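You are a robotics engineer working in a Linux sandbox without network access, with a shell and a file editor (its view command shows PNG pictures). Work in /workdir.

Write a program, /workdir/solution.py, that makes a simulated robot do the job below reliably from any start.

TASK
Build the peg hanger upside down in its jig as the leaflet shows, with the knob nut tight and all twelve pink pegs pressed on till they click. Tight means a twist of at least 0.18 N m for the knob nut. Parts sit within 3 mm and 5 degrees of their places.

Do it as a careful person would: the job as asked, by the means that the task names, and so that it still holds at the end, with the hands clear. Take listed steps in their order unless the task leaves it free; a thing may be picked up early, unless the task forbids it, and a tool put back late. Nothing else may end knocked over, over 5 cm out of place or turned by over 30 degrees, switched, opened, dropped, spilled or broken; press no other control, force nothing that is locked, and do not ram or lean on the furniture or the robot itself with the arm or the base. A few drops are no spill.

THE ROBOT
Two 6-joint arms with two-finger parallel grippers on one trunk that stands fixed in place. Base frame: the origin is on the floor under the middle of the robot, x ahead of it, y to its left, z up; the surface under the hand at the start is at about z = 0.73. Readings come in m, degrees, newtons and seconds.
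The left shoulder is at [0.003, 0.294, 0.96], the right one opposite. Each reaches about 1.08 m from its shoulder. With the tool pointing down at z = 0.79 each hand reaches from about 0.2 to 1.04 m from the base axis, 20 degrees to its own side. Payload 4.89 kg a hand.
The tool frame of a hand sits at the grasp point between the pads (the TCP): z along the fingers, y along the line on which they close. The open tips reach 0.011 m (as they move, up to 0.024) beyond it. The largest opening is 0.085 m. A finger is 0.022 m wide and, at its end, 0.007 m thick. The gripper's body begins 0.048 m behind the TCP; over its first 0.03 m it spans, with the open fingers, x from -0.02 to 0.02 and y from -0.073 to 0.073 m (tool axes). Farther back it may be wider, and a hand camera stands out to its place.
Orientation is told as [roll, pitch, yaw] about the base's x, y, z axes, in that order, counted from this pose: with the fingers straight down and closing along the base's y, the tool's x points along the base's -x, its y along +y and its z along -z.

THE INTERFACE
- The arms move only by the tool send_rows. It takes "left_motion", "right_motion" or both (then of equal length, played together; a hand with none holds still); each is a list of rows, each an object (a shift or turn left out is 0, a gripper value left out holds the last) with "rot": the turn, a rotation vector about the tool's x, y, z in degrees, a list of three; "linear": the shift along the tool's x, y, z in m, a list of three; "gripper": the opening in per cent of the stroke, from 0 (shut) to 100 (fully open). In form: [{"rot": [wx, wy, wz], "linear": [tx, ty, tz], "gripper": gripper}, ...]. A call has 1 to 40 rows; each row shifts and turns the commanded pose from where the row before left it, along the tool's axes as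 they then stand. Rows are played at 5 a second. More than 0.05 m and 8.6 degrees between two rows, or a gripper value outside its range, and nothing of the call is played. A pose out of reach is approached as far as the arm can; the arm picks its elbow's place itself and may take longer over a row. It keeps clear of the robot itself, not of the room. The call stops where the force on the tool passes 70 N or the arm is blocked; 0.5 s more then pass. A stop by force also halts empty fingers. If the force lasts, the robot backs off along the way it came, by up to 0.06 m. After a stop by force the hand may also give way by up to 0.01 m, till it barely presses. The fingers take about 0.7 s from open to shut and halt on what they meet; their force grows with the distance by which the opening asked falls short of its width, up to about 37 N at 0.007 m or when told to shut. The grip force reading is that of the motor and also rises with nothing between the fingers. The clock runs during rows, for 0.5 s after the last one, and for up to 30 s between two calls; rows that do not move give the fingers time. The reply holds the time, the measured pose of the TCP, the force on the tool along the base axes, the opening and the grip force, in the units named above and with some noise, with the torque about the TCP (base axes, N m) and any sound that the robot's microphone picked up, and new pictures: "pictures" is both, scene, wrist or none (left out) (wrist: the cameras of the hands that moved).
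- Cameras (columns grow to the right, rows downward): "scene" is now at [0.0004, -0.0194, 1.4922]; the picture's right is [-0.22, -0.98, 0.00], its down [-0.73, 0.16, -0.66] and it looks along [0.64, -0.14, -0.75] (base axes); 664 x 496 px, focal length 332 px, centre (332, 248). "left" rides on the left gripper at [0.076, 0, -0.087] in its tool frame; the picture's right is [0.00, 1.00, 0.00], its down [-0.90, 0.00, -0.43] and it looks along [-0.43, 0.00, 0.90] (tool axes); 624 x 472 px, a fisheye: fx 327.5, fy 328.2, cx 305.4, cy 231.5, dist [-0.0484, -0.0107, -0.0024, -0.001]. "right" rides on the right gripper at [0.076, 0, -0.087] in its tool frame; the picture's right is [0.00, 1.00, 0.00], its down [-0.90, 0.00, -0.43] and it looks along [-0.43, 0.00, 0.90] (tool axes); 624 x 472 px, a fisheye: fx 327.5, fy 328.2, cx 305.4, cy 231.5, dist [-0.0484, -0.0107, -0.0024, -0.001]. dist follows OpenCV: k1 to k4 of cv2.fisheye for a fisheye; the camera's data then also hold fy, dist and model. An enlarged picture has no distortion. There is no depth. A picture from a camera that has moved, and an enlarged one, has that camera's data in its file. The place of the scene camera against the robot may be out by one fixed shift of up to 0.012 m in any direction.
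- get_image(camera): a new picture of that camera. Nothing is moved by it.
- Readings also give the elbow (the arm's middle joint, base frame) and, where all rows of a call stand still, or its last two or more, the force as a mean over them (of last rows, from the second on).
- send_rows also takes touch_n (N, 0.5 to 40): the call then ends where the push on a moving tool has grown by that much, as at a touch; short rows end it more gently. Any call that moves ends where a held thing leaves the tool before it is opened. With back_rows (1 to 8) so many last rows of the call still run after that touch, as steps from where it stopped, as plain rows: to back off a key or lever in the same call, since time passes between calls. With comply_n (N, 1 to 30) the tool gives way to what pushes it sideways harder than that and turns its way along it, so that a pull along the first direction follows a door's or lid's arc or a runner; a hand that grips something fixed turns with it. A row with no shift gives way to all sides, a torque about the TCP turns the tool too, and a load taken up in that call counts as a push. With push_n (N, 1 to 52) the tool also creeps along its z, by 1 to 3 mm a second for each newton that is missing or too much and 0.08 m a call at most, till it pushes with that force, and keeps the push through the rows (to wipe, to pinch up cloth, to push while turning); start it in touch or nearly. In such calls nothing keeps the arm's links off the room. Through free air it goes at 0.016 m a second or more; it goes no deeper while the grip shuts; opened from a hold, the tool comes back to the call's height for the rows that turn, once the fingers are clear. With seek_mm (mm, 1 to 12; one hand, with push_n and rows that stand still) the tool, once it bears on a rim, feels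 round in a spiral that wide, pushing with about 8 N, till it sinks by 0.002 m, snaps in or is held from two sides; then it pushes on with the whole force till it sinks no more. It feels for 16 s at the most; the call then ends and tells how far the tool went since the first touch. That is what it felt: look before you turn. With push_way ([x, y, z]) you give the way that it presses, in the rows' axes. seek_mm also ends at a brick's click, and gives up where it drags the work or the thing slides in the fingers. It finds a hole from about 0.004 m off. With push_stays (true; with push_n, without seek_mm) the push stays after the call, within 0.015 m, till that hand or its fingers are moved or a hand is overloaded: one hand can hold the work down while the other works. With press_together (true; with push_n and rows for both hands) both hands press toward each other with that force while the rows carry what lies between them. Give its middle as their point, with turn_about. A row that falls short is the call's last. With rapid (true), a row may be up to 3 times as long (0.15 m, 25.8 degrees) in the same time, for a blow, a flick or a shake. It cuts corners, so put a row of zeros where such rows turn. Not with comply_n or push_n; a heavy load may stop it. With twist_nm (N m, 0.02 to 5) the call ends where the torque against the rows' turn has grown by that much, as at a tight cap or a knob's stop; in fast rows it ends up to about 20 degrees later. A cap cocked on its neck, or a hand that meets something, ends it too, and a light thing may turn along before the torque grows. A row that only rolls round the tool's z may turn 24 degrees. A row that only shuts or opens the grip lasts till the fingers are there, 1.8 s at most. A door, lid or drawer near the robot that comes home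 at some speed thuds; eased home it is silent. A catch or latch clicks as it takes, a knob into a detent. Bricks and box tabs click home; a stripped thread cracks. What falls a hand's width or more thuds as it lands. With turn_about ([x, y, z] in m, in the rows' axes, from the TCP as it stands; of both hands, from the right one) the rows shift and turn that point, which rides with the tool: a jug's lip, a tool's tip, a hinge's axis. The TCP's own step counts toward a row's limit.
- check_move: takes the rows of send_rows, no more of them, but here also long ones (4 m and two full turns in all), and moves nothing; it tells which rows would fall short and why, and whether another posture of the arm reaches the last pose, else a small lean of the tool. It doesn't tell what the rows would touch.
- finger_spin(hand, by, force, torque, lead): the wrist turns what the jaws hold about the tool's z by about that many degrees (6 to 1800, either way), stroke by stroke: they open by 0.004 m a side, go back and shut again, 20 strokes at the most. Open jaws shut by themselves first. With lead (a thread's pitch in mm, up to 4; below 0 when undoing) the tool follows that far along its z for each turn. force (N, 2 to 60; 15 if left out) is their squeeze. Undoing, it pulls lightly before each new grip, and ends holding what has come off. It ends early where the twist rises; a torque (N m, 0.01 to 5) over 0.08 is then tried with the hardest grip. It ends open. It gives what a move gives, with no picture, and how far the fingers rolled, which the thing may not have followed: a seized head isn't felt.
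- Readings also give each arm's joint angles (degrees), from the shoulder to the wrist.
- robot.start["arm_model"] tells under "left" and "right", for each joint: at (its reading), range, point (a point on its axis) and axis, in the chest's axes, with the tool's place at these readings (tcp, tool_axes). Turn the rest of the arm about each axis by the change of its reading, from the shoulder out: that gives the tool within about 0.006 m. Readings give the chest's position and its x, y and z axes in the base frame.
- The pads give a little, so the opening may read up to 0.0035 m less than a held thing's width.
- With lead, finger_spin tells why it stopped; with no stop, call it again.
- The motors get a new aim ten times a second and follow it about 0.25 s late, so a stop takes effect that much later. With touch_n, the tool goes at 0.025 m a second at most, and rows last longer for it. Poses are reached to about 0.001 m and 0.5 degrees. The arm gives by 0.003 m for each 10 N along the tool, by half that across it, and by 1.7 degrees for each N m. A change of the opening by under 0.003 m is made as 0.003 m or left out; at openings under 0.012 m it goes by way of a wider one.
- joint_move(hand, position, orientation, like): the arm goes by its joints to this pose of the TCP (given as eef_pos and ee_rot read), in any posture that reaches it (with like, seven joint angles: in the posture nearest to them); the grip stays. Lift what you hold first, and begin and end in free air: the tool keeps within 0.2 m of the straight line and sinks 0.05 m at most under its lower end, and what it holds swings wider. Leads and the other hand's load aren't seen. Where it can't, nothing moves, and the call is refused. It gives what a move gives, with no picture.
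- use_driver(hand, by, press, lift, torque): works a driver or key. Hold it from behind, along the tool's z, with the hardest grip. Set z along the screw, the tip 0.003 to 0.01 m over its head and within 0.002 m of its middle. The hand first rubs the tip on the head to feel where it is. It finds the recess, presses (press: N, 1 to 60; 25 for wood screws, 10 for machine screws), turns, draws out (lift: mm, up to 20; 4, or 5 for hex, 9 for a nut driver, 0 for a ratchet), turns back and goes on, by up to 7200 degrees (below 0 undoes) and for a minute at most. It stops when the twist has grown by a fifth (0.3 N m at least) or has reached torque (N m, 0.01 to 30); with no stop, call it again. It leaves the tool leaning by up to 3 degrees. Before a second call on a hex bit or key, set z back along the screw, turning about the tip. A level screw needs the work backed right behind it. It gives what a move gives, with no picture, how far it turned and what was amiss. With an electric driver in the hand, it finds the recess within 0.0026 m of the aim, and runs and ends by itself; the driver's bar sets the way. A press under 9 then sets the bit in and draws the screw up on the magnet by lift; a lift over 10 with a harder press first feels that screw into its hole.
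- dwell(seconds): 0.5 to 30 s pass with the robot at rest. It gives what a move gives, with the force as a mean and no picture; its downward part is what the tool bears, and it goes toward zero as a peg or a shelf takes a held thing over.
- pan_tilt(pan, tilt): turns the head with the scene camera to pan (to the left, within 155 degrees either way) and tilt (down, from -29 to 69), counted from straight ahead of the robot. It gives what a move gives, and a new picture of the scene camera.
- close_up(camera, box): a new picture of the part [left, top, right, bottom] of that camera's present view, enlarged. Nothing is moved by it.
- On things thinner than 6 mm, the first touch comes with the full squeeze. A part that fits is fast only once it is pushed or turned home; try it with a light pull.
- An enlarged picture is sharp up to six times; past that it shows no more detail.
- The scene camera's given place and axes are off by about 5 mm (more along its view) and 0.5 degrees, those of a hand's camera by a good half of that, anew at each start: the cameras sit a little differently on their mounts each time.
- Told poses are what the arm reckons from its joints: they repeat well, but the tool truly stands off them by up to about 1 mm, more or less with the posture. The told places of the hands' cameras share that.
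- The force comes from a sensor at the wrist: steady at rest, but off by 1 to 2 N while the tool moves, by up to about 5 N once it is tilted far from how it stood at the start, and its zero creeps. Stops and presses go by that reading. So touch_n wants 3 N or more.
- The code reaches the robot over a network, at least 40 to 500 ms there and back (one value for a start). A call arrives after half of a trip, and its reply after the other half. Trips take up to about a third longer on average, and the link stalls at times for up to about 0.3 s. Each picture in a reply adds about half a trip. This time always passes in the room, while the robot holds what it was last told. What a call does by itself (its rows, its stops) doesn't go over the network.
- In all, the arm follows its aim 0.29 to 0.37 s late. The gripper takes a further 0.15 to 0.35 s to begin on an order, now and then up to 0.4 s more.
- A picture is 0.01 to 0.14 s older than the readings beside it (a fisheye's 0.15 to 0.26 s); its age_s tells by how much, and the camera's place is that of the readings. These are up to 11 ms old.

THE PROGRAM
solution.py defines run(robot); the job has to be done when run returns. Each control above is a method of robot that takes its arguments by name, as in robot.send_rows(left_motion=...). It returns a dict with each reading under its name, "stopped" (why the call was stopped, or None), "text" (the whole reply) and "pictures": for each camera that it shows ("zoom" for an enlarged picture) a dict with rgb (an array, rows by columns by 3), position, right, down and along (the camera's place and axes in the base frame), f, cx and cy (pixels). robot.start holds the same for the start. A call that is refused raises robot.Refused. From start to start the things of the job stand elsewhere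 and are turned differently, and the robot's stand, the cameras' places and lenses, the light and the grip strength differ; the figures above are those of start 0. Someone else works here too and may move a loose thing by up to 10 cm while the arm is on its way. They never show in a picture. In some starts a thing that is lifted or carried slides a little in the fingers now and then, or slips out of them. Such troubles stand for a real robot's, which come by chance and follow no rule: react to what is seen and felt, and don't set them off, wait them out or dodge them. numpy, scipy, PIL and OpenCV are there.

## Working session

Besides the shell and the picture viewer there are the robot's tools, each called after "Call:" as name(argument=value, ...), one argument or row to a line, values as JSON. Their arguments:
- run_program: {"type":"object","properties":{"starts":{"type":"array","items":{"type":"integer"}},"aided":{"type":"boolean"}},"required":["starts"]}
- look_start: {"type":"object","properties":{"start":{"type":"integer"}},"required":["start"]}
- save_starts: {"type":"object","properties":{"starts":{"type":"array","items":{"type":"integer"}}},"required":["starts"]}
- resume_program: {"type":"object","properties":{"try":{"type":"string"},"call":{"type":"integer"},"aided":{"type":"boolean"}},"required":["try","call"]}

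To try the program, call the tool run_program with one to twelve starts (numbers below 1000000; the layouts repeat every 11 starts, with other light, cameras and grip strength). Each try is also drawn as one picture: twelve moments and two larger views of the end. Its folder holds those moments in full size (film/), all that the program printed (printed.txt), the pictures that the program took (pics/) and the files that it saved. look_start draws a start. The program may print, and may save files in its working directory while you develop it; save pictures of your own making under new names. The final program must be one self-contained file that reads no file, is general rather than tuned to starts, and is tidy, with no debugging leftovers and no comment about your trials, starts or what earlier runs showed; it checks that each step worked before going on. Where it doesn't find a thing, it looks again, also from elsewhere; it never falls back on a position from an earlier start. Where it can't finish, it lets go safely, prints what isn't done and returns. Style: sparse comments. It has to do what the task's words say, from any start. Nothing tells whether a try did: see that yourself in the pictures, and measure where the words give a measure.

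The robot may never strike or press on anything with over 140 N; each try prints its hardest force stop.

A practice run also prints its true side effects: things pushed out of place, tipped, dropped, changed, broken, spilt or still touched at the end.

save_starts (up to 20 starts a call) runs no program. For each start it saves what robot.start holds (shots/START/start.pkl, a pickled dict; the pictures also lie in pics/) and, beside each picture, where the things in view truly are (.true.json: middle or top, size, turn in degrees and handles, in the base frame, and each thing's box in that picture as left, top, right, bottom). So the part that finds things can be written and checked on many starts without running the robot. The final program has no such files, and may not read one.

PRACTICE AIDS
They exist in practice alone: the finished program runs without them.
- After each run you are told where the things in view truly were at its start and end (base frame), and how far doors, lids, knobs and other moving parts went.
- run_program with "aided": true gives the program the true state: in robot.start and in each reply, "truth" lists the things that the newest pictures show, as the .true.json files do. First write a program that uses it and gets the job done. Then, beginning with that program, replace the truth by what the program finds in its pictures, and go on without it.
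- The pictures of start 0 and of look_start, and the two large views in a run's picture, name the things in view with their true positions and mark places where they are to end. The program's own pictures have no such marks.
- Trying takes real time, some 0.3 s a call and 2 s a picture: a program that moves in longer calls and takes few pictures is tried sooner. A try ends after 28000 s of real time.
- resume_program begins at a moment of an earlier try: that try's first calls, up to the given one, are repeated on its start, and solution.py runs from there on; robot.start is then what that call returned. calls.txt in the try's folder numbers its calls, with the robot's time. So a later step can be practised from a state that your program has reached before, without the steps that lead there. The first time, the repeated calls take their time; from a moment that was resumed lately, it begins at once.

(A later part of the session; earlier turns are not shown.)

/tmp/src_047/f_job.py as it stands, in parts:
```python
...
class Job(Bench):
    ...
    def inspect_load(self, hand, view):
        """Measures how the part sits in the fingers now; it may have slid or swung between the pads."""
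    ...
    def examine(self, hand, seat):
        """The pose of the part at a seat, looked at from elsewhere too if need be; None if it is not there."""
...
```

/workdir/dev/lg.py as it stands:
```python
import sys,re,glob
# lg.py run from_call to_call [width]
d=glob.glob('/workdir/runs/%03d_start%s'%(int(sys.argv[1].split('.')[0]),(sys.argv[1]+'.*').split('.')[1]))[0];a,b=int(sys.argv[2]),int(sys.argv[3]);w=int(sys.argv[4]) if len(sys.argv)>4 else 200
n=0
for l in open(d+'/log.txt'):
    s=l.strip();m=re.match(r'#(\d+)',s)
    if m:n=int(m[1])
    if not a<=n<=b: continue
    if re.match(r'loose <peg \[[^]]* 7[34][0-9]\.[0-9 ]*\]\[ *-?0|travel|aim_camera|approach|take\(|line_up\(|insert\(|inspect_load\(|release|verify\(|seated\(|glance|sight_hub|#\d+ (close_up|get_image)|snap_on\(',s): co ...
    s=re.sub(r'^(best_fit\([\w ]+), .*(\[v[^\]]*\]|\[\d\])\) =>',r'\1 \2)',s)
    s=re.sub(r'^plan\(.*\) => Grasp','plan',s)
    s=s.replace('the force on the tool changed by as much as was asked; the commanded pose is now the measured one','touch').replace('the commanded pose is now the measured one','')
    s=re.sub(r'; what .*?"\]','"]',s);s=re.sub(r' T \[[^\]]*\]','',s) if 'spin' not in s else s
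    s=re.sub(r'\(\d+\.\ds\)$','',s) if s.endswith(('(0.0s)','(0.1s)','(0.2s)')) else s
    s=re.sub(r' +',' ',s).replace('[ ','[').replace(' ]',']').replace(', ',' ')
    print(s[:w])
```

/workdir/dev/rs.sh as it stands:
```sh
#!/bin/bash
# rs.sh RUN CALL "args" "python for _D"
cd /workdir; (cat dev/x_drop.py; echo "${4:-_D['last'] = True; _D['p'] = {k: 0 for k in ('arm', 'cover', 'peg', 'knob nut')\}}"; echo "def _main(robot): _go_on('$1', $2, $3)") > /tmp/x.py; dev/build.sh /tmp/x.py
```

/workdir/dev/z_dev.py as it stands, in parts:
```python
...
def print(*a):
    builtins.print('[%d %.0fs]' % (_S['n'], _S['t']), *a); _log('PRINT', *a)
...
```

```bash
cd /workdir; python3 dev/lg.py 47.86 40 125 170 | grep -n -E "plan\(|^off|examine =>" | cut -c1-200; cat dev/lib.py
```

```text
36:plan(left <arm [410.2 59.6 730.1][-0. -0.2 -8.6]> tool [410.1 59.6 755.6][-0. 0. -8.6] lean 0 open 0.034 aside [0. 0. 22.] -> seat [519.7 -225.5 809.6][0. 0. -90.2]) (0.6
40:plan(left <arm [410.7 59.9 729.4][0. -0. -8.8]> tool [410.7 59.9 755.1][0. 0. -8.8] lean 0 open 0.034 aside [0. 0. 22.] -> seat [593.5 -183.2 809.6][0. 0. -30.2]) 
56:examine => [593.5 -183.3 809.][-0.2 0.2 -30.3] 
57:off [0.1 -0.1 -0.5][-0.2 0.2 -0.1]
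60:plan(left <arm [610.5 116.1 729.9][-0.2 -0. 7.4]> tool [610.5 116.2 755.7][-0.2 0. 7.4] lean 0 open 0.034 aside [0. 0. 22.] -> seat [519.7 -225.5 809.6][0. 0. -90.2]) (0.
64:plan(left <arm [610.8 116.5 729.7][-0.2 0.1 7.4]> tool [610.8 116.6 755.3][-0.2 0. 7.4] lean 0 open 0.034 aside [0. 0. 22.] -> seat [519.7 -225.5 809.6][0. 0. -90.2]) 
86:examine => [519.7 -226.8 809.6][1.2 0.2 -90.2] (0.7s)
87:off [1.3 -0. 0.][1.2 0.2 0.]
90:plan(left <arm [404. 134.9 730.][-0.1 0. 20.5]> tool [403.9 135. 755.8][-0.1 0. 20.5] lean 0 open 0.034 aside [0. 0. 22.] -> seat [446.2 -182.8 809.6][0. 0. -150.2]) (0.4
94:plan(left <arm [404.1 135.1 729.6][-0.2 0.3 20.5]> tool [404.1 135.2 755.1][-0.2 0. 20.5] lean 0 open 0.034 aside [0. 0. 22.] -> seat [593.7 -98.2 809.6][0. 0. 29.8]) 
110:examine => [593.6 -98.5 808.9][0.2 0.4 29.7] 
111:off [-0.2 -0.2 -0.7][0.2 0.4 -0.1]
114:plan(left <arm [640.8 167.9 730.2][0.1 0.3 -5.2]> tool [640.8 167.9 755.6][0.1 0. -5.2] lean 0 open 0.034 aside [0. 0. 22.] -> seat [446.2 -182.8 809.6][0. 0. -150.2]) (0
118:plan(left <arm [640.9 168.1 729.9][0.1 0.3 -5.2]> tool [641. 168. 755.4][0.1 0. -5.2] lean 0 open 0.034 aside [0. 0. 22.] -> seat [446.2 -182.8 809.6][0. 0. -150.2]) 
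134:examine => [447.1 -183.2 809.3][0.1 -0.1 -150.2] 
135:off [-0.6 0.8 -0.3][0.1 -0.1 -0.1]
138:plan(left <arm [536.8 233. 729.4][0.1 0. 5.7]> tool [536.8 233. 755.2][0.1 0. 5.7] lean 0 open 0.034 aside [0. 0. 22.] -> seat [446.5 -97.8 809.6][0. 0. 149.8]) 
142:plan(left <arm [537.3 233.4 729.7][0. 0.1 5.5]> tool [537.3 233.4 755.3][0. 0. 5.5] lean 0 open 0.034 aside [0. 0. 22.] -> seat [446.5 -97.8 809.6][0. 0. 149.8]) 
158:examine => [445.9 -97.3 808.3][0. 0. 149.8] 
159:off [0.8 -0.1 -1.3][0. 0. -0.]
162:plan(left <arm [580.2 63.9 730.3][-0. 0.1 4.9]> tool [583.7 64.2 757.1][-0. 10. 4.9] lean 10 open 0.034 aside [0. 0. 22.] -> seat [520.2 -55.5 809.6][0. 0. 89.8]) 
166:plan(left <arm [580.3 63.9 729.8][-0. 0. 4.9]> tool [583.9 64.2 756.7][-0. 10. 4.9] lean 10 open 0.034 aside [0. 0. 22.] -> seat [520.2 -55.5 809.6][0. 0. 89.8]) 
182:examine => [520.1 -55.8 809.7][0.2 0.9 89.7] 
183:off [-0.2 0.1 0.1][0.2 0.9 -0.1]
import glob,pickle,sys,time,json,os
from PIL import Image
for f in sorted(glob.glob('/workdir/src/[a-y]_*.py')): exec(compile(open(f).read(),f,'exec'))
np.set_printoptions(precision=2,suppress=True,linewidth=200)
M0={}
for h,t,w in(('right',[0.033,0.383,1.045],[-0.269,0.33,-0.119]),('left',[3.709,-1.661,1.397],[0.062,0.299,-0.496])):
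    M0[h]=shift(np.array([76,0,-87])*MM+np.array(t)*MM)@turn(w)@turn(Y,-25.5)@turn(Z,90)
def old(name,hand,opening):
    d=pickle.load(open('/workdir/runs/'+name+'.pkl','rb'));d['rgb']=np.array(Image.open('/workdir/runs/'+name+'.png'))
    tool=d['pose']@inv(M0[hand]);v=View(d,d['pose'],[Thing(gripper(opening),tool)]);v.tool=tool;return v
def draw(v,items,things=(),text='',img=None,k=1):
    img=cv2.resize(v.rgb,None,fx=k,fy=k,interpolation=cv2.INTER_CUBIC) if img is None else img
    for shape,pose in items:
        p,n,o=edges_in(v,shape,pose,things)
        for q,oo in zip((v.project(p)+.5)*k-.5,o): cv2.circle(img,tuple(int(round(c*16)) for c in q),14,(0,255,0) if oo else (255,255,0),-1,cv2.LINE_AA,4)
    if text: cv2.putText(img,text,(4,18),0,.6,(255,255,255),2)
    return img
def sheet(imgs,cols=3,scale=1.0,out='/workdir/v/m.png'):
    imgs=[cv2.resize(i,None,fx=scale,fy=scale,interpolation=cv2.INTER_AREA) for i in imgs]
    h=max(i.shape[0] for i in imgs);w=max(i.shape[1] for i in imgs)
    W=np.zeros((h*((len(imgs)+cols-1)//cols),w*cols,3),np.uint8)
    for k,i in enumerate(imgs): W[k//cols*h:k//cols*h+i.shape[0],k%cols*w:k%cols*w+i.shape[1]]=i
    Image.fromarray(W).save(out)
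def show(T): return '%s %s'%(T[:3,3]*1000,Rotation.from_matrix(T[:3,:3]).as_euler('xyz',degrees=True))
_SHAPES={k:v for k,v in globals().items() if isinstance(v,Shape)}
class _U(pickle.Unpickler):
    def persistent_load(s,k): return np.zeros(k,np.uint8) if isinstance(k,tuple) else None if k=='robot' else globals()[k.replace('class ','')]
def rundir(r): r=str(r);return glob.glob('/workdir/runs/%03d_start%s'%(int(r.split('.')[0]),(r+'.*').split('.')[1]))[0]
def view(r,n):
    d=_U(open(rundir(r)+'/v%03d.pkl'%n,'rb')).load();p=dict(d['picture'],rgb=np.array(Image.open(rundir(r)+'/v%03d.png'%n)))
    v=View(p,d['pose'],[Thing(gripper(d['width']),d['tool'])] if d['tool'] is not None else []);v.tool=d['tool'];v.truth=d['truth'];v.id=n;return v
def job(r,n):
    f=[f for f in sorted(glob.glob(rundir(r)+'/job*.pkl'),key=lambda f:int(f.split('job')[-1][:-4])) if int(f.split('job')[-1][:-4])<=n][-1];return _U(open(f,'rb')).load()
def crop(v,items,H=700,m=25,things=(),text=''):
    px=np.vstack([v.project(apply(P,s.corners)) for s,P in items]);lo=np.maximum(px.min(0).astype(int)-m,0);hi=px.max(0).astype(int)+m
    k=min(H/max(hi-lo),6);im=draw(v,items,things,k=k)[int(lo[1]*k):int(hi[1]*k),int(lo[0]*k):int(hi[0]*k)].copy()
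    if text: cv2.putText(im,text,(4,18),0,.6,(255,255,255),2)
    return im
def pose(p,e):
    P=shift(np.array(p)*MM);P[:3,:3]=Rotation.from_euler('xyz',e,degrees=True).as_matrix();return P
def oldjob(r,n):
    J=job(r,n)
    if not hasattr(J,'bounds'):
        s=int(rundir(r).split('start')[1]);d=pickle.load(open(f'/workdir/shots/{s}/start.pkl','rb'));v=View(d['pictures']['scene']);j=jig_places(v,0.81)[0]
        _,L=best_fit(LEAFLET,[leaflet_place(v,shift(j-0.08*Z))],[v],(15,15,.1,.01,.3,20),14*MM,[Thing(DISC,shift(j))],pivot=0*Z)
        J.leaflet=upright(L[:3,3]-j,bearing(L[:,0]));J.lay_out(J.hub.pose);J.front=J.hub.pose[0,3]-0.2
    return J
def gs(g): return '%s w%.0f lean %.0f at %s aside %s -> %s %s'%(g.hand.name,g.width*1000,lean_of(g.pose),apply(inv(g.part.pose),apply(g.pose,tip_reach(g.width)*Z))*1000,((g.exit or g.entry[::-1])[-1]-g.pose)[:3,3]*1000,'seat' if g.seat else 'spot',show(g.target))
KEEP_OUT=NEIGHBOUR
Hand.failures=[]
import warnings;warnings.simplefilter('ignore')
def _setstate(s, d):
    s.__dict__.update({k: v for k, v in d.items() if k != 'pose'})
    if 'pose' in d: s.pose = d['pose']
Thing.__setstate__ = _setstate
Solid.__setstate__ = lambda s, d: s.__dict__.update(d, extent=extent_of(d['corners']))
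_job0=job
def job(r,n):
    J=_job0(r,n)
    if not hasattr(J,'border'):
        J.border=0.41
    if hasattr(J,'bounds') and len(J.bounds)==4:
        J.bounds.insert(2,Thing(BACKDROP,J.frame))
    J.bounds[1].pose=J.frame@shift(0,J.border,0)
    for p in J.loose:J.make_room(p)
    return J
def rawview(r,name,J,width=0.085):
    """A recorded picture of a run without logger, with the mount of job J."""
    d=rundir(r)+'/pics/';p=json.load(open(d+name+'.json'));p['rgb']=np.array(Image.open(d+name+'.png').convert('RGB'))
    hand=J.left if 'left' in name else J.right
    s=json.load(open(d+'000_%s.json'%hand.name));s['rgb']=p['rgb']
    st=pickle.load(open('/workdir/shots/%s/start.pkl'%rundir(r).split('start')[1],'rb'))
    T=shift(np.array(st[hand.name+'_eef_pos']));T[:3,:3]=Rotation.from_euler('xyz',st[hand.name+'_ee_rot'],degrees=True).as_matrix();T=T@DOWN
    tool=shift(hand.offset)@View(p).pose@inv(inv(T)@View(s).pose)
    v=View(p,tool@hand.mount,[Thing(gripper(width),tool)]);v.tool=tool;return v
```

```bash
cd /workdir; python3 dev/lg.py 47.86 40 125 190 | sed -n 58,89p
```

```text
fit_part([5])
choose([5])
plan(left <arm [610.5 116.1 729.9][-0.2 -0. 7.4]> tool [610.5 116.2 755.7][-0.2 0. 7.4] lean 0 open 0.034 aside [0. 0. 22.] -> seat [519.7 -225.5 809.6][0. 0. -90.2]) (0.5s)
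choose => Grasp(left <arm [610.5 116.1 729.9][-0.2 -0. 7.4]> tool [610.5 116.2 755.7][-0.2 0. 7.4] lean 0 open 0.034 aside [0. 0. 22.] -> seat [519.7 -225.5 809.6][0. 0. -90.2]) (0.5s)
#55 l 13 t 154.8 [0.6101 0.117 0.8178] [-0.3 0.1 7.5] F [-0.07 0.12 -0.44] w 0.0336 0.0
best_fit(arm [v56]) [0.9238 [610.8 116.5 729.7][-0.2 0.1 7.4]] 
plan(left <arm [610.8 116.5 729.7][-0.2 0.1 7.4]> tool [610.8 116.6 755.3][-0.2 0. 7.4] lean 0 open 0.034 aside [0. 0. 22.] -> seat [519.7 -225.5 809.6][0. 0. -90.2]) 
seize(Grasp(left <arm [610.8 116.5 729.7][-0.2 0.1 7.4]> tool [610.8 116.6 755.3][-0.2 0. 7.4] lean 0 open 0.034 aside [0. 0. 22.] -> seat [519.7 -225.5 809.6][0. 0. -90.2]))
#57 l 1 t 156.7 [0.6108 0.1169 0.8074] [-0.3 0.1 7.5] F [-0.3 0.3 -0.1] w 0.0336 0.0
#58 l 8 {'touch_n': 6} t 159.9 [0.6113 0.1165 0.7554] [-0.3 0.1 7.5] F [-0.5 -0.1 0.3] w 0.0336 0.1
#59 l 1 t 161.7 [0.6112 0.1164 0.7554] [0.2 0.0 7.5] F [-0.78 -0.45 0.25] w 0.0161 38.6
#60 l 6 {'touch_n': 18} t 163.8 [0.6111 0.1164 0.7774] [0.2 0.0 7.5] F [-0.6 -0.3 -0.2] w 0.0161 38.8
#61 l 19 t 168.8 [0.5188 -0.2257 0.862] [0.1 -0.2 -90.3] F [-0.45 -0.56 -0.38] w 0.0161 39.3
best_fit(arm [v62]) [0.4907 [518.7 -227. 835.4][0.1 -1.3 -90.6]] (0.5s)
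best_fit(arm [v62]) [0.4887 [518.8 -227. 835.6][0. -1.3 -90.8]] (2.1s)
load <arm [-0.7 -0.1 26.7][180. 1.1 -179.7]> moved [1.1 -0.1 -0.9][-0. -1.2 -0.3]
line_up => [519.9 -225.3 836.2][180. -1.1 90.1] (2.6s)
#63 l 2 t 173.1 [0.5201 -0.2246 0.8551] [0.2 1.2 -89.8] F [0.1 -0.2 -0.9] w 0.0161 38.6
#64 l 12 {'touch_n': 5} t 176.5 [0.5197 -0.2251 0.8363] [0.2 1.1 -89.8] F [-0.2 0.1 0.3] w 0.0161 39.1 STOP ["stopped in row 12 (left hand): the force on the tool changed by as much as was a
#65 l 1 t 178.1 [0.5197 -0.2251 0.8364] [0.2 1.1 -89.8] F [-0.05 0.12 0.08] w 0.026 0.1
#66 l 5 t 180.1 [0.52 -0.2241 0.8865] [0.2 1.1 -89.8] F [-0.95 -0.12 -0.51] w 0.026 0.0
examine(left <arm [519.7 -225.5 809.6][0. 0. -90.2]>)
best_fit(arm [v67]) [0.4707 [519.5 -224.7 810.6][0.3 -1.4 -90.2]] 
#68 l 18 t 185.2 [0.5198 -0.2503 0.9343] [-5.4 -9.3 179.5] F [-0.71 -0.06 0.45] w 0.026 0.1
best_fit(arm [v67 v69]) [0.4199 [519.7 -226.8 809.6][1. 0.5 -90.3]] 
#70 l 40 t 194.8 [0.449 -0.1995 0.9339] [14.8 8.0 -104.1] F [0.0 -0.1 -0.4] w 0.026 0.0
#71 l 15 t 198.8 [0.3972 -0.2427 0.8929] [-8.8 27.6 175.7] F [-0.22 -0.96 0.01] w 0.026 0.1
best_fit(arm [v67 v69 v72]) [0.4434 [519.7 -226.8 809.6][1.2 0.2 -90.2]] 
examine => [519.7 -226.8 809.6][1.2 0.2 -90.2] (0.7s)
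off [1.3 -0. 0.][1.2 0.2 0.]
fit_part([4])
choose([4])
```

```bash
cd /workdir; cat > /tmp/st.py <<'EOF'
import glob,re,collections,numpy as np
S=collections.defaultdict(list)
for f in sorted(glob.glob('runs/0[3-4]*_start*/log.txt')):
    L=[l.strip() for l in open(f)]
    run=f.split('/')[1]
    ctx=None;last=None;n=0;best=None
    for i,l in enumerate(L):
        m=re.match(r'#(\d+)',l)
        if m:n=int(m[1])
        if l.startswith('inspect_load('): ctx='load';sc=[]
        elif l.startswith('examine('): ctx='ex';sc=[]
        m=re.match(r'best_fit\(([\w ]+),.*=> \[([\d.]+)',l)
        if m and ctx: kind=m[1];sc.append(float(m[2]))
        if ctx=='load' and (l.startswith('load <') or l.startswith('! inspect_load')):
            if sc:S['load',kind,l[0]!='!'].append((max(sc),run,n))
            ctx=None
        if ctx=='ex' and (l.startswith('examine =>') or l.startswith('! verify') or l.startswith('off ')):
            if sc:S['examine',kind,l[0]!='!'].append((sc[-1],run,n))
            ctx=None
for k in sorted(S):
    v=sorted(S[k]);print(k,len(v),np.percentile([x[0] for x in v],[1,5,50]).round(2));print('    ',[(round(a,2),b[:3]+'.'+b.split('start')[1],c) for a,b,c in v[:7]])
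EOF
python3 /tmp/st.py; cat src/d_hand.py
```

```text
('examine', 'arm', False) 1 [0.43 0.43 0.43]
     [(0.43, '047.86', 134)]
('examine', 'arm', True) 428 [0.86 0.9  0.93]
     [(0.44, '047.86', 72), (0.84, '037.62', 106), (0.85, '037.65', 119), (0.85, '047.80', 80), (0.86, '037.61', 119), (0.86, '032.45', 148), (0.87, '032.46', 313)]
('examine', 'cover', True) 68 [0.83 0.84 0.9 ]
     [(0.83, '047.85', 154), (0.83, '032.50', 140), (0.83, '039.72', 140), (0.84, '037.65', 140), (0.84, '047.88', 144), (0.84, '037.57', 143), (0.84, '032.55', 141)]
('examine', 'knob nut', True) 102 [0.84 0.86 0.89]
     [(0.84, '037.65', 155), (0.84, '032.45', 180), (0.84, '032.54', 194), (0.85, '047.86', 219), (0.86, '032.49', 173), (0.86, '032.47', 169), (0.86, '037.58', 170)]
('examine', 'peg', False) 1 [0.17 0.17 0.17]
     [(0.17, '032.53', 262)]
('examine', 'peg', True) 1038 [0.87 0.88 0.93]
     [(0.83, '032.45', 385), (0.85, '047.81', 278), (0.85, '032.52', 360), (0.86, '047.83', 306), (0.86, '037.61', 265), (0.87, '032.45', 390), (0.87, '047.79', 367)]
('load', 'arm', True) 241 [0.77 0.85 0.89]
     [(0.49, '047.86', 62), (0.73, '032.54', 135), (0.77, '032.46', 125), (0.77, '032.46', 107), (0.83, '032.49', 102), (0.83, '032.53', 49), (0.84, '047.80', 75)]
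('load', 'cover', True) 34 [0.76 0.78 0.83]
     [(0.76, '032.49', 151), (0.78, '039.72', 135), (0.79, '032.50', 135), (0.79, '047.87', 147), (0.79, '037.59', 149), (0.79, '032.46', 355), (0.8, '032.52', 135)]
('load', 'knob nut', True) 34 [0.84 0.85 0.9 ]
     [(0.84, '037.58', 164), (0.85, '037.62', 150), (0.85, '047.84', 164), (0.85, '047.80', 151), (0.86, '032.47', 164), (0.88, '032.51', 153), (0.88, '039.72', 150)]
('load', 'peg', True) 442 [0.77 0.8  0.87]
     [(0.72, '037.63', 295), (0.74, '037.62', 296), (0.76, '032.47', 209), (0.76, '047.88', 241), (0.77, '037.62', 196), (0.77, '037.62', 203), (0.77, '032.46', 416)]
# Moving

CAMERA_MOUNT = shift(0.076, 0, -0.087) @ turn(Y, -25.5) @ turn(Z, 90)
UPPER_ARM, FOREARM, WRIST_OFFSET, WRIST_LINK, TOOL_LENGTH = 0.425, 0.392, 0.134, 0.1, 0.242
LIMB_ROOM = 0.072


class Hand:
    def __init__(self, robot, name):
        self.robot, self.name, self.reply = robot, name, robot.start
        self.side = 1 if name == 'left' else -1
        self.base = np.add(robot.start['chest position'], robot.start['arm_model'][name]['point'][0])
        self.lens = robot.start['pictures'][name]
        self.mount, self.offset = CAMERA_MOUNT, np.zeros(3)
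        self.load, self.load_width, self.sounds, self.failures = None, 0.0, '', []
        self.settle()

    def settle(self):
        self.aim, self.landings = self.pose, 1

    def read(self, key):
        return np.array(self.reply[f'{self.name}_{key}'])

    @property
    def width(self):
        return float(self.read('width'))

    @property
    def pose(self):
        T = shift(self.read('eef_pos') + self.offset)
        T[:3, :3] = Rotation.from_euler('xyz', self.read('ee_rot'), degrees=True).as_matrix()
        return T @ DOWN

    @property
    def body(self):
        return Thing(gripper(self.width), self.pose)

    def posture(self, T):
        """The arm's pan, the wrist's roll, the places of the wrist's joints, and whether the arm can do that."""
        z = T[:3, 2]
        wrist = T[:3, 3] - TOOL_LENGTH * z - self.base
        pan = np.arctan2(wrist[1], wrist[0]) + self.side * np.arcsin(min(1, WRIST_OFFSET / norm(wrist[:2])))
        across = np.array([-np.sin(pan), np.cos(pan), 0])
        link = unit(cross(z, across))
        middle = wrist - WRIST_LINK * link
        end = middle + self.side * WRIST_OFFSET * across
        roll = np.degrees(np.arctan2(link @ T[:3, 1], -link @ T[:3, 0]))
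        able = 0.17 < norm(end) < 0.8 and end[0] > 0.1 and abs(roll) < 170 and abs(z @ across) < 0.88
        return np.degrees(pan), roll, self.base + [wrist, middle, end], able

    def limbs(self, T):
        """Points along the middle of the hand and of the arm's links; None where the arm cannot do that."""
        pan, _, joints, able = self.posture(T)
        if able:
            reach, across = joints[-1] - self.base, heading(pan + 90)
            lift = np.arccos((UPPER_ARM ** 2 - FOREARM ** 2 + reach @ reach) / (2 * UPPER_ARM * norm(reach)))
            elbow = self.base + UPPER_ARM * apply(turn(-across, np.degrees(lift)), unit(reach))
            chain = np.vstack([apply(T, [self.mount[:3, 3], -0.08 * Z]), joints, elbow,
                               [elbow, self.base] - self.side * WRIST_OFFSET * across])
            return np.vstack(np.linspace(chain[:-1], chain[1:], 7, axis=1))

    def failed_at(self, T):
        return sum(alike(T, failure, 0.03, 25) for failure in self.failures) > 1

    def path(self, start, target, step=0.04):
        (lean0, yaw0), (lean1, yaw1) = lean_and_yaw(start), lean_and_yaw(target)
        (pan0, roll0, *_), (pan1, roll1, *_) = self.posture(start), self.posture(target)
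        within_range = (pan1 - pan0) - (roll1 - roll0)
        yaw = within_range + wrap(yaw1 - yaw0 - within_range)
        way = target[:3, 3] - start[:3, 3]
        count = max(1, int(np.ceil(max(norm(way) / step, (abs(yaw) + norm(lean1 - lean0)) / 8.3))))
        return [tool_pose(start[:3, 3] + s * way, yaw0 + s * yaw, lean0 + s * (lean1 - lean0))
                for s in np.arange(1, count + 1) / count]

    def route(self, corners, step):
        return [pose for start, target in zip(corners, corners[1:]) for pose in self.path(start, target, step)]

    def call(self, control, **arguments):
        try:
            self.reply = control(**arguments)
        except self.robot.Refused as refusal:
            raise Setback(f'a move was refused: {refusal}') from refusal
        self.sounds += str(self.reply.get('heard', ''))

    def send(self, rows, **options):
        self.call(self.robot.send_rows, **{self.name + '_motion': rows}, **options)
        halted = bool(self.reply['stopped']) or 'out of reach' in self.reply['text']
        if halted or 'push_n' in options:
            self.settle()
        if self.load and ('left the tool' in self.reply['text'] or self.width < 0.5 * self.load_width):
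            kind, self.load = self.load.shape, None
            raise Setback(f'the {kind.name} slipped out of the fingers')
        return not halted

    def follow(self, poses, opening=None, **options):
        """True at the last pose, False at a touch or press that was asked for."""
        while poses:
            batch, poses = poses[:40], poses[40:]
            steps = [inv(a) @ b for a, b in zip([self.aim] + batch, batch)]
            rows = [{'linear': step[:3, 3].tolist(), 'rot': rotvec(step).tolist()} for step in steps]
            if opening is not None:
                rows[0]['gripper'] = 100 * opening / 0.085
            self.aim = batch[-1]
            if not self.send(rows, **options):
                if not options:
                    raise Setback(f'the {self.name} hand did not get through')
                return False
        if not options and norm(self.read('contact_force')) < 4:
            # After a stop the commanded pose is known only roughly; the landings scatter about it.
            error = inv(self.aim) @ self.pose
            self.aim = self.aim @ shift(error[:3, 3] / self.landings) @ turn(rotvec(error) / self.landings)
            self.landings = min(self.landings + 1, 6)
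        return True

    def move(self, *targets, step=0.04, rest=0, **options):
        return self.follow(self.route([self.aim, *targets, *targets[-1:] * rest], step), **options)

    def retrace(self, *corners):
        """Goes back along a way from as far as the hand has come on it."""
        way = np.array(self.route(corners[::-1], 0.01))
        self.move(*way[norm((way - self.aim)[:, :3, 3]).argmin():])

    def press(self, force, poses=None, **options):
        self.follow(poses or [self.aim] * 12, push_n=force, push_way=(-Z @ self.aim[:3, :3]).tolist(), **options)

    def heard_snap(self):
        return 'snap' in self.sounds or 'click' in self.sounds

    def spin(self, **options):
        self.call(self.robot.finger_spin, hand=self.name, **options)
        self.settle()
        return abs(float(self.reply['fingers rolled']))

    def grip(self, opening):
        self.load = None
        self.send([{'gripper': 100 * min(opening / 0.085, 1)}])

    def look(self):
        picture = self.robot.get_image(camera=self.name)['pictures'][self.name]
        return View(picture, self.pose @ self.mount, [self.body])

    def zoom(self, points, margin=8 * MM):
        return close_up(self.robot, self.name, View(self.lens, self.pose @ self.mount, [self.body]), points, margin)


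def close_up(robot, camera, wide, points, margin):
    pixels = wide.project(points[:, None] + margin * np.vstack([np.eye(3), -np.eye(3)])).reshape(-1, 2)
    low = np.clip(pixels.min(0), 0, wide.size - 21)
    high = np.clip(pixels.max(0), low + 20, wide.size - 1)
    picture = robot.close_up(camera=camera, box=[int(v) for v in (*low, *high)])['pictures']['zoom']
    return View(picture, wide.pose, wide.blockers)
```

```bash
cd /workdir; sed -n 120,231p src/b_shapes.py; sed -n 85,200p src/c_vision.py
```

```text
ARM = Kind('arm', loft((63.8, 6.8, 0), (65, 8, 1.2), (65, 8, 10.8), (63.8, 6.8, 12)),
           *(lathe((2.5, 12), (2.5, 16.5), (1.5, 18), x=x, sides=12) for x in (3, 53)),
           rims=rim(3.4, -57, 12, Z) + rim(3.4, -57, 0, -Z), colour='blue',
           holds=[((x, 0, 5), Y, 16, abs(x) / 2) for x in (0, -18, 18, -36, 36, -54, 54)]
           + [((x, y, 6), Z, 12, abs(x) / 2) for x in (-15, 22, -40) for y in (-7.7, 7.7)]
           + [((-15, 0, 6), unit(Y + side * Z), 18, 40) for side in (1, -1)],
           depth=4, rests=[90 * X, -90 * X, 132 * X, -132 * X], topples=[40 * X, -40 * X], period=360, entry=11)
COVER = Kind('cover', lathe((46, 0), (46, 3.5), sides=72), lathe((16, 3.5), (16, 17), sides=36),
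             rims=rim(4.5, 0, 17, Z) + rim(4.5, 0, 0, -Z), colour='white',
             holds=[(10 * Z, heading(way), 31, 0) for way in range(0, 180, 15)],
             depth=5, rests=[180 * X], topples=[38 * X], period=0, entry=29, ledge=5.5)
NUT = Kind('knob nut', lathe((16.8, 4), (16.8, 16), sides=6), lathe((11, 0), (11, 4)),
           rims=rim(4.2, 0, 16, Z) + rim(4.2, 0, 0, -Z), colour='blue',
           holds=[(z * Z, heading(way), 33.5, z) for way in range(0, 180, 30) for z in (7, 12)],
           depth=5, rests=[90 * X, 90 * Y, 180 * X], period=60, entry=4.5)
PEG = Kind('peg', loft((8, 6, 9.5), (8, 6, 28), (7.6, 6, 36), (6.3, 6, 48), (5, 6, 55), (2.9, 6, 62)),
           lathe((7, 0), (7, 7), (4.5, 11)), colour='pink',
           rims=rim(2.8, 0, 0, -Z) + [(np.array([0, y, 62]) * MM, Y, Z, Z) for y in range(-4, 5)],
           holds=[(36 * Z, Y, 12, 0), (48 * Z, Y, 12, 10), (24 * Z, X, 16, 25), (34 * Z, X, 16, 30),
                  (20 * Z, Y, 12, 40), (60 * Z, Y, 12, 50), (6 * Z, Y, 14, 50), (8 * Z, X, 16, 50), (60 * Z, X, 13, 50)]
           + [(31 * Z + 7 * side, Z, 62, 50 + 20 * norm(side)) for side in (0 * X, X, -X, Y, -Y)],
           depth=18, rests=[90 * X, 90 * Y], period=180, entry=6)
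PEG_PINCHES = [(z * MM * Z, way, width * MM, abs(z - 31))
               for z in range(3, 64, 6) for way, width in ((X, 15), (Y, 12))]
HUB = Shape(Solid([heading(a) * 48.5 + z * Z for a in range(30, 360, 60) for z in (0, -0.05)]), colour='white')

JIG_HEIGHT, JIG_RADIUS, WORK_REACH = 0.08, 0.156, 0.48
DISC = Shape(lathe((156, -11), (156, 0), sides=48))
FITTINGS = Shape(lathe((44, 0), (44, 7), (31, 11), sides=12), lathe((4, 0), (4, 41), sides=8))
GUIDES = Shape(box((108, 120), (8.5, 14), (0, 10)), box((108, 120), (-14, -8.5), (0, 10)))
LEGS = Shape(*(lathe((14, 0), (14, 70), x=x, y=y, sides=12) for x, y, _ in (126 * heading(a) for a in (60, 180, 300))))
STUD = Shape(lathe((2.5, 0), (2.5, 6), sides=8))
TOP = Shape(box((-300, 700), (-1500, 1500), (-100, 0)))
WALL = Shape(box((-1000, 700), (-200, 0), (-100, 1500)))
NEIGHBOUR = Shape(Solid([(x, y, z) for y, z in ((0, 0), (70, 110), (500, 110), (500, 0)) for x in (-300, 500)]))
BACKDROP = Shape(box((430, 700), (-1500, 1500), (0, 1500)),
                 Solid([(x, y, z) for x, z in ((150, 0), (280, 290), (430, 290), (430, 0)) for y in (480, 1000)]))
LEAFLET = Shape(Solid([(x, y, z) for x, z in ((0, 4), (143, 273), (144, 273), (1, 4)) for y in (-210, 210)]),
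                colour='white')
EASEL = Shape(Solid([(x, y, z) for x, z in ((-8, 0), (125, 282), (200, 282), (200, 0)) for y in (-218, 218)]))


def tip_reach(opening):
    return np.sqrt(0.0575 ** 2 - (opening / 2 - 0.0055) ** 2) - 0.033


def gripper(opening):
    return gripper_shape(round(opening / MM))


@lru_cache(None)
def gripper_shape(millimetres):
    half, tip = millimetres / 2, tip_reach(millimetres * MM) / MM
    pad = [(x, y, z) for x, z in ((8.5, 0), (11, -2.5), (11, -37.5)) for y in (0, 7.5)]
    back = [(7.5, 7, -5), (7.5, 13, -6), (14, 31, -49), (14, 27, -56), (14, 2, -50), (11, 1, -38)]
    links = [(20, half + 3, tip - 42), (20, half + 13, tip - 42), (14, half + 31, tip - 50),
             (14, 63 + half / 5, -62 - half / 2), (20, 38, -90), (20, 8, -78)]
    finger = [np.add(pad, (0, half, tip)), np.add(back, (0, half, tip)), np.array(links)]
    return Shape(*(Solid(np.vstack([piece * (1, side, 1), piece * (-1, side, 1)]))
                   for piece in finger for side in (1, -1)),
                 loft((16, 14, -48), (21, 42, -80), (21, 42, -100)), lathe((39, -87), (42, -200), sides=12),
                 Solid([(x, y, z) for x, z in ((60, -94), (90, -80), (104, -108), (30, -145), (30, -115))
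                        for y in (-22, 22)]),
                 box((-57, -28), (-21, 21), (-125, -73)))


class Thing:
    def __init__(self, shape, pose):
        self.shape, self.pose = shape, pose

    @property
    def pose(self):
        return self._pose

    @pose.setter
    def pose(self, pose):
        self._pose, self.centre = pose, apply(pose, self.shape.centre)
        self.extent = extent_of(apply(pose, self.shape.corners))

    @property
    def skin(self):
        return apply(self.pose, self.shape.skin)

    @property
    def length(self):
        """The level direction in which the thing is longest."""
        return np.append(np.linalg.svd((self.skin - self.centre)[:, :2], full_matrices=False)[2][0], 0)

    def local(self, points):
        return np.asfortranarray((points - self.pose[:3, 3]) @ self.pose[:3, :3])

    def touches(self, points, margin):
        local = self.local(points)
        extent = extent_of(local, margin)
        return any(overlap(solid.extent, extent) and solid.touches(local, margin) for solid in self.shape.solids)


def collides(points, things, margin):
    extent = extent_of(points, margin)
    return any(overlap(thing.extent, extent) and thing.touches(points, margin) for thing in things)


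def hidden(points, eye, things, margin=0.7 * MM):
    result, rays = np.zeros(len(points), bool), unit(points - eye)
    for thing in things:
        near = norm(cross(rays, thing.centre - eye)) < thing.shape.radius + margin
        for solid in thing.shape.solids if near.any() else ():
            result[near] |= solid.hides(thing.local(points[near]), thing.local(eye), margin, start=0.015)
    return result


    before, peak, after = (response[np.arange(len(best)), best + k] for k in (-1, 0, 1))
    fraction = np.clip((after - before) / (2 * (2 * peak - before - after) + 1e-9), -0.5, 0.5)
    return (steps[best] + fraction / 20) * reach, np.clip((peak - 0.06) / 0.3, 0, 1) * (best > 1)


def fit(shape, pose, views, slack, reach, things=(), axes=np.eye(4), pivot=None):
    """Moves a shape onto its edges in the views; slack is its play in mm and degrees on those axes."""
    basis = np.kron(np.eye(2), axes[:3, :3]) * np.r_[np.multiply(slack[:3], MM), np.radians(slack[3:])]
    total = np.zeros(6)
    stages = [(r * MM, TINTS[shape.colour]) for r in (20, 14, 10, 7, 7, 5, 4, 3, 2) if r * MM <= reach]
    for span, tint in stages + [(r * MM, None) for r in (1.5, 1.2, 0.8, 0.6)]:
        rows, offsets, weights = [], [], []
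        centre = apply(pose, shape.centre if pivot is None else pivot)
        for view in views:
            points, normals, outline = edges_in(view, shape, pose, things)
            if tint:
                points, normals = points[outline], normals[outline]
            offset, weight = edge_offsets(view, points, normals, span, tint)
            rows.append(np.c_[normals, cross(points - centre, normals)] @ basis)
            offsets.append(offset)
            weights.append(weight)
        rows, offsets, weights = np.vstack(rows), np.concatenate(offsets), np.concatenate(weights)
        step = np.zeros(6)
        for scale in span * np.array([1, 0.5, 0.3, 0.3]):
            trust = 0.2 * weights / (scale ** 2 + (offsets - rows @ step) ** 2)
            step = np.linalg.solve((rows.T * trust) @ rows + np.eye(6), (rows.T * trust) @ offsets - total)
        total, move = total + step, basis @ step
        pose = shift(centre + move[:3]) @ turn(np.degrees(move[3:])) @ shift(-centre) @ pose
    return pose


def edge_support(shape, pose, views, things=()):
    """The share of the shape's edges that the views bear out; the worst direction of edge counts most."""
    borne, expected = np.zeros(12), np.full(12, 1.0)
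    for view in views:
        points, normals, _ = edges_in(view, shape, pose, things)
        if len(points):
            tolerance = view.tolerance(points)
            offsets, weights = edge_offsets(view, points, normals, 1.5 * tolerance)
            support = np.sqrt(weights) * np.exp(-0.5 * (offsets / tolerance) ** 2)
            directions = np.radians(bearing((normals @ view.pose[:3, :2]).T))
            shares = np.cos(directions - np.arange(12)[:, None] * np.pi / 12) ** 2
            order = np.argsort(shares @ support / (shares.sum(1) + 1))
            borne, expected = borne + shares[order] @ support, expected + shares[order].sum(1)
    return float(np.sqrt(borne[0] / expected[0] * borne.sum() / expected.sum()))


def agreement(shape, pose, views, things=()):
    """From 0 to 1: how well the views show the shape at that pose, by its edges and its colour."""
    coloured = [0.0] * 2
    for view in views:
        points, normals, outline = edges_in(view, shape, pose, things)
        if outline.any():
            across = np.array([[-1], [1]]) * (1.5 * MM + view.tolerance(points))
            tints = view.sample(points[outline, None] + normals[outline, None] * across) @ TINTS[shape.colour]
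            coloured.extend(np.clip((tints[:, 0] - tints[:, 1]) / 0.3, -1, 1))
    return float(np.sqrt(edge_support(shape, pose, views, things) * max(np.mean(coloured), 0)))


def best_fit(shape, guesses, views, slack, reach, things=(), judge=agreement, **options):
    poses = [fit(shape, guess, views, slack, reach, things, **options) for guess in guesses]
    return max(((judge(shape, pose, views, things), pose) for pose in poses), key=lambda pair: pair[0])


def grid(xs, ys, z):
    return np.stack([*np.meshgrid(xs, ys, indexing='ij'), np.full((len(xs), len(ys)), z)], -1)


def peaks(score, size, least):
    found = np.argwhere((score == ndimage.maximum_filter(score, size)) & (score > least))
    return sorted(map(tuple, found), key=lambda cell: -score[cell])


def jig_places(view, level):
    """Places of a pale hub in a round wooden board, the likeliest first."""
    cell = 3 * MM
    points = grid(np.arange(0.1, 1.1, cell), np.arange(-0.8, 0.8, cell), level)
    levels = view.sample(points)
    radius = norm(grid(np.arange(-60, 61), np.arange(-60, 61), 0)) * cell

    def band(image, inner, outer):
        ring = (radius >= inner) & (radius < outer)
        return cv2.filter2D(image, -1, ring / ring.sum())

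    pale, warm = levels[..., 2], levels[..., 0] - levels[..., 2]
    board = band(pale, 0.06, 0.14)
    mottle = np.sqrt(np.abs(band(pale ** 2, 0.06, 0.14) - board ** 2))
    score = np.minimum(band(pale, 0, 0.04) - board, 4 * (band(warm, 0.06, 0.15) - band(warm, 0.16, 0.18))) - mottle
    whole = ndimage.minimum_filter(view.frames(points), 61, mode='constant')
    return [points[at] for at in peaks(score * whole, 41, 0.1)[:3]]


def bench_end(view, bench):
    """How far to the right of the jig the bench top ends; infinite where no end is in view."""
    ys = np.arange(0.38, 0.75, 2 * MM)
    points = apply(bench, grid(np.arange(-0.15, 0.25, 5 * MM), -ys, 0))
    slope = ndimage.gaussian_filter1d(view.sample(points), 3, axis=1, order=1) * view.frames(points)[..., None]
    step = 7.5 * norm(np.median(slope, 0))
    return ys[step.argmax()] if step.max() > 0.2 else np.inf


def leaflet_place(view, bench):
    """The pose behind the jig at which the leaflet's outline best parts pale from dark."""
    spokes = LEAFLET.edges[0][::40] - LEAFLET.centre
    poses = [bench @ upright((x, y, 0), yaw) for x, y, yaw
             in product(np.arange(0.1, 0.4, 0.015), np.arange(-0.3, 0.3, 0.015), range(-32, 33, 4))]
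    inside, outside = (view.sample(np.array([apply(pose, LEAFLET.centre + scale * spokes) for pose in poses]))
                       for scale in (0.92, 1.08))
    return poses[np.clip(inside - outside, -0.6, 0.6)[..., 2].mean(1).argmax()]


def solve_mount(mount, hub, sightings):
    """The camera's mount and the hub's pose from pairs of a tool pose and the hub in the camera's frame."""
    def unpack(x):
        return mount @ shift(x[:3] * MM) @ turn(x[3:6]), hub @ upright((x[6] * MM, x[7] * MM, 0), x[8])
```

```bash
cd /workdir; cat dev/z_dev.py | head -80; ls runs/047_start86 | grep job | head -30; cat dev/ed.py; cat dev/r0.sh
```

```text
# ---- development only ----
import pickle, time, io, traceback, functools, builtins
np.set_printoptions(precision=2, suppress=True, linewidth=200); import warnings; warnings.simplefilter("ignore")
_LOG = open('log.txt', 'w', buffering=1)
_S = dict(n=0, depth=0, t=0.0, views=0, robot=None, truth=None)
_STD = ('time', 'left_eef', 'left_ee_rot', 'left_contact', 'left_torque', 'left_width', 'left_gripper', 'left_joint', 'left_elbow', 'right_eef', 'right_ee_rot', 'right_contact', 'right_torque', 'right_width', 'right_gripper', 'right_joint', 'right_elbow', 'chest', 'head pan', 'left joints allow', 'right joints allow', 'left_mean', 'right_mean', 'stops so far')
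def _log(*a): builtins.print('  ' * _S['depth'] + ' '.join(str(x) for x in a), file=_LOG)
def print(*a):
    builtins.print('[%d %.0fs]' % (_S['n'], _S['t']), *a); _log('PRINT', *a)
def _show(T): return '%s%s' % (np.round(T[:3, 3] * 1000, 1), np.round(Rotation.from_matrix(T[:3, :3]).as_euler('xyz', degrees=True), 1))
def _fmt(x):
    if isinstance(x, np.ndarray):
        return _show(x) if x.shape == (4, 4) else str(np.round(x * 1000, 1)) if x.shape == (3,) else 'arr%s' % (x.shape,)
    if isinstance(x, Hand): return x.name
    if isinstance(x, Shape): return getattr(x, 'name', 'shape')
    if isinstance(x, Thing): return '<%s %s>' % (_fmt(x.shape), _show(x.pose))
    if isinstance(x, View): return 'v%d' % getattr(x, 'id', -1)
    if isinstance(x, Grasp): return 'Grasp(%s %s tool %s lean %.0f open %s aside %s -> %s %s)' % (x.hand.name, _fmt(x.part), _show(x.pose @ DOWN), lean_of(x.pose), x.opening, _fmt(((x.exit or x.entry[::-1])[-1] - x.pose)[:3, 3]) if x.entry else None, 'seat' if x.seat else 'spot', _fmt(x.target))
    if isinstance(x, (list, tuple)): return '[%s]' % ', '.join(_fmt(y) for y in x) if len(x) <= 3 else '[%d]' % len(x)
    if isinstance(x, float): return '%.4g' % x
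    return str(x)
class _Logged:
    def __init__(s, robot): s.r = robot; s.start = robot.start; s.Refused = robot.Refused
    def __getattr__(s, name):
        def f(**k):
            r = getattr(s.r, name)(**k); _S['n'] += 1
            if r.get('truth') and r.get('pictures'): _S['truth'] = r['truth']
            if 'left_eef_pos' in r:
                _S['t'] = r['time']
                h = k.get('hand', 'left' if 'left_motion' in k else 'right')
                _log('#%d' % _S['n'], h[0], len(k.get(h + '_motion', [])) or name, {a: (np.round(b, 2).tolist() if a == 'push_way' else b) for a, b in k.items() if 'motion' not in a} or '', 't', r['time'], r[h + '_eef_pos'], r[h + '_ee_rot'], 'F', r.get(h + '_mean force', r[h + '_contact_force']), 'T', r[h + '_torque'], 'w', r[h + '_width'], r[h + '_gripper_force'], 'STOP' if r['stopped'] else '', [l for l in r['text'].split('\n') if not l.startswith(_STD)] or '', {a: r[a] for a in r if a in ('heard', 'fingers rolled')} or '')
            else: _log('#%d' % _S['n'], name, k if name != 'check_move' else r['text'])
            return r
        return f
_SHAPES = {k: v for k, v in globals().items() if isinstance(v, Shape)}
class _P(pickle.Pickler):
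    def persistent_id(s, o):
        if isinstance(o, _Logged): return 'robot'
        if isinstance(o, np.ndarray) and o.dtype == np.uint8 and o.ndim == 3: return o.shape
        if isinstance(o, Shape):
            for k, v in _SHAPES.items():
                if v is o: return k
        if isinstance(o, type) and globals().get(o.__name__) is o and o.__module__ == Shape.__module__: return 'class ' + o.__name__
class _U(pickle.Unpickler):
    def persistent_load(s, k): return np.zeros(k, np.uint8) if isinstance(k, tuple) else _S['robot'] if k == 'robot' else globals()[k.replace('class ', '')]
def _dump(o, name):
    with open(name, 'wb') as f: _P(f).dump(o)
_vinit = View.__init__
def _view(s, picture, pose=None, blockers=()):
    _vinit(s, picture, pose, blockers)
    job = _S.get('job')
    if pose is not None and job and any(picture is h.lens for h in job.hands): return
    s.id = _S['n']
    d = {k: v for k, v in picture.items() if k != 'rgb'}
    cv2.imwrite('v%03d.png' % s.id, picture['rgb'][..., ::-1], [cv2.IMWRITE_PNG_COMPRESSION, 1])
    hands = [h for h in (job.hands if job else []) if blockers and np.allclose(h.pose, blockers[0].pose)]
    _dump(dict(picture=d, pose=s.pose, tool=hands[0].pose if hands else None, width=hands[0].width if hands else None, truth=_S['truth']), 'v%03d.pkl' % s.id)
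View.__init__ = _view
def _true(kind, pose):
    c = apply(pose, kind.centre)
    near = [t for t in _S['truth'] or [] if kind.name in t['name'] and norm(c - t['centre']) < 0.02]
    return ''.join(' TRUE err %s tilt %s/%.1f' % (np.round((c - t['centre']) * 1000, 1), t['tilt'], tilt(pose)) for t in near)
def _trace(owner, name, quiet=False):
    f = owner[name] if isinstance(owner, dict) else getattr(owner, name)
    @functools.wraps(f)
    def g(*a, **k):
        shown = a if isinstance(owner, dict) else a[1:]
        head = '%s(%s)' % (name, ', '.join(_fmt(x) for x in shown[:3]))
        if name in _CHECKPOINTS: _dump(a[0], 'job%03d.pkl' % _S['n'])
        if not quiet: _log(head)
        if name == 'inspect_load': before = a[1].load.pose
        _S['depth'] += 1; t0 = time.process_time()
        try: r = f(*a, **k)
        except Exception as e:
            _S['depth'] -= 1; _log('!', name, repr(e)); raise
        _S['depth'] -= 1
        if quiet or r is not None: _log(head if quiet else name, '=>', _fmt(r), '(%.1fs)' % (time.process_time() - t0))
        if name in ('survey', 'prepare'):
job041.pkl
job054.pkl
job072.pkl
job085.pkl
job098.pkl
job111.pkl
job124.pkl
job134.pkl
job141.pkl
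job160.pkl
job167.pkl
job183.pkl
job185.pkl
job199.pkl
job203.pkl
job219.pkl
job233.pkl
job247.pkl
job261.pkl
job276.pkl
job290.pkl
job305.pkl
job316.pkl
job330.pkl
job344.pkl
job358.pkl
job365.pkl
job372.pkl
job386.pkl
job400.pkl
def sub(p,*pairs):
    p='/workdir/'+p;s=open(p).read()
    for a,b in pairs:
        assert s.count(a)==1,(p,a,s.count(a))
        s=s.replace(a,b)
    open(p,'w').write(s)
def between(p,a,b,new):
    p='/workdir/'+p;s=open(p).read();i=s.index(a);j=s.index(b,i) if b else len(s);open(p,'w').write(s[:i]+new+s[j:])
#!/bin/bash
# r0.sh RUNDIR CALL "args" [limit] : resume build without injection
/workdir/dev/rs.sh $1 $2 "$3" "_limit(${4:-20}); _D.update(last=True, p={'arm':0,'cover':0,'knob nut':0,'peg':0}); $5"
```

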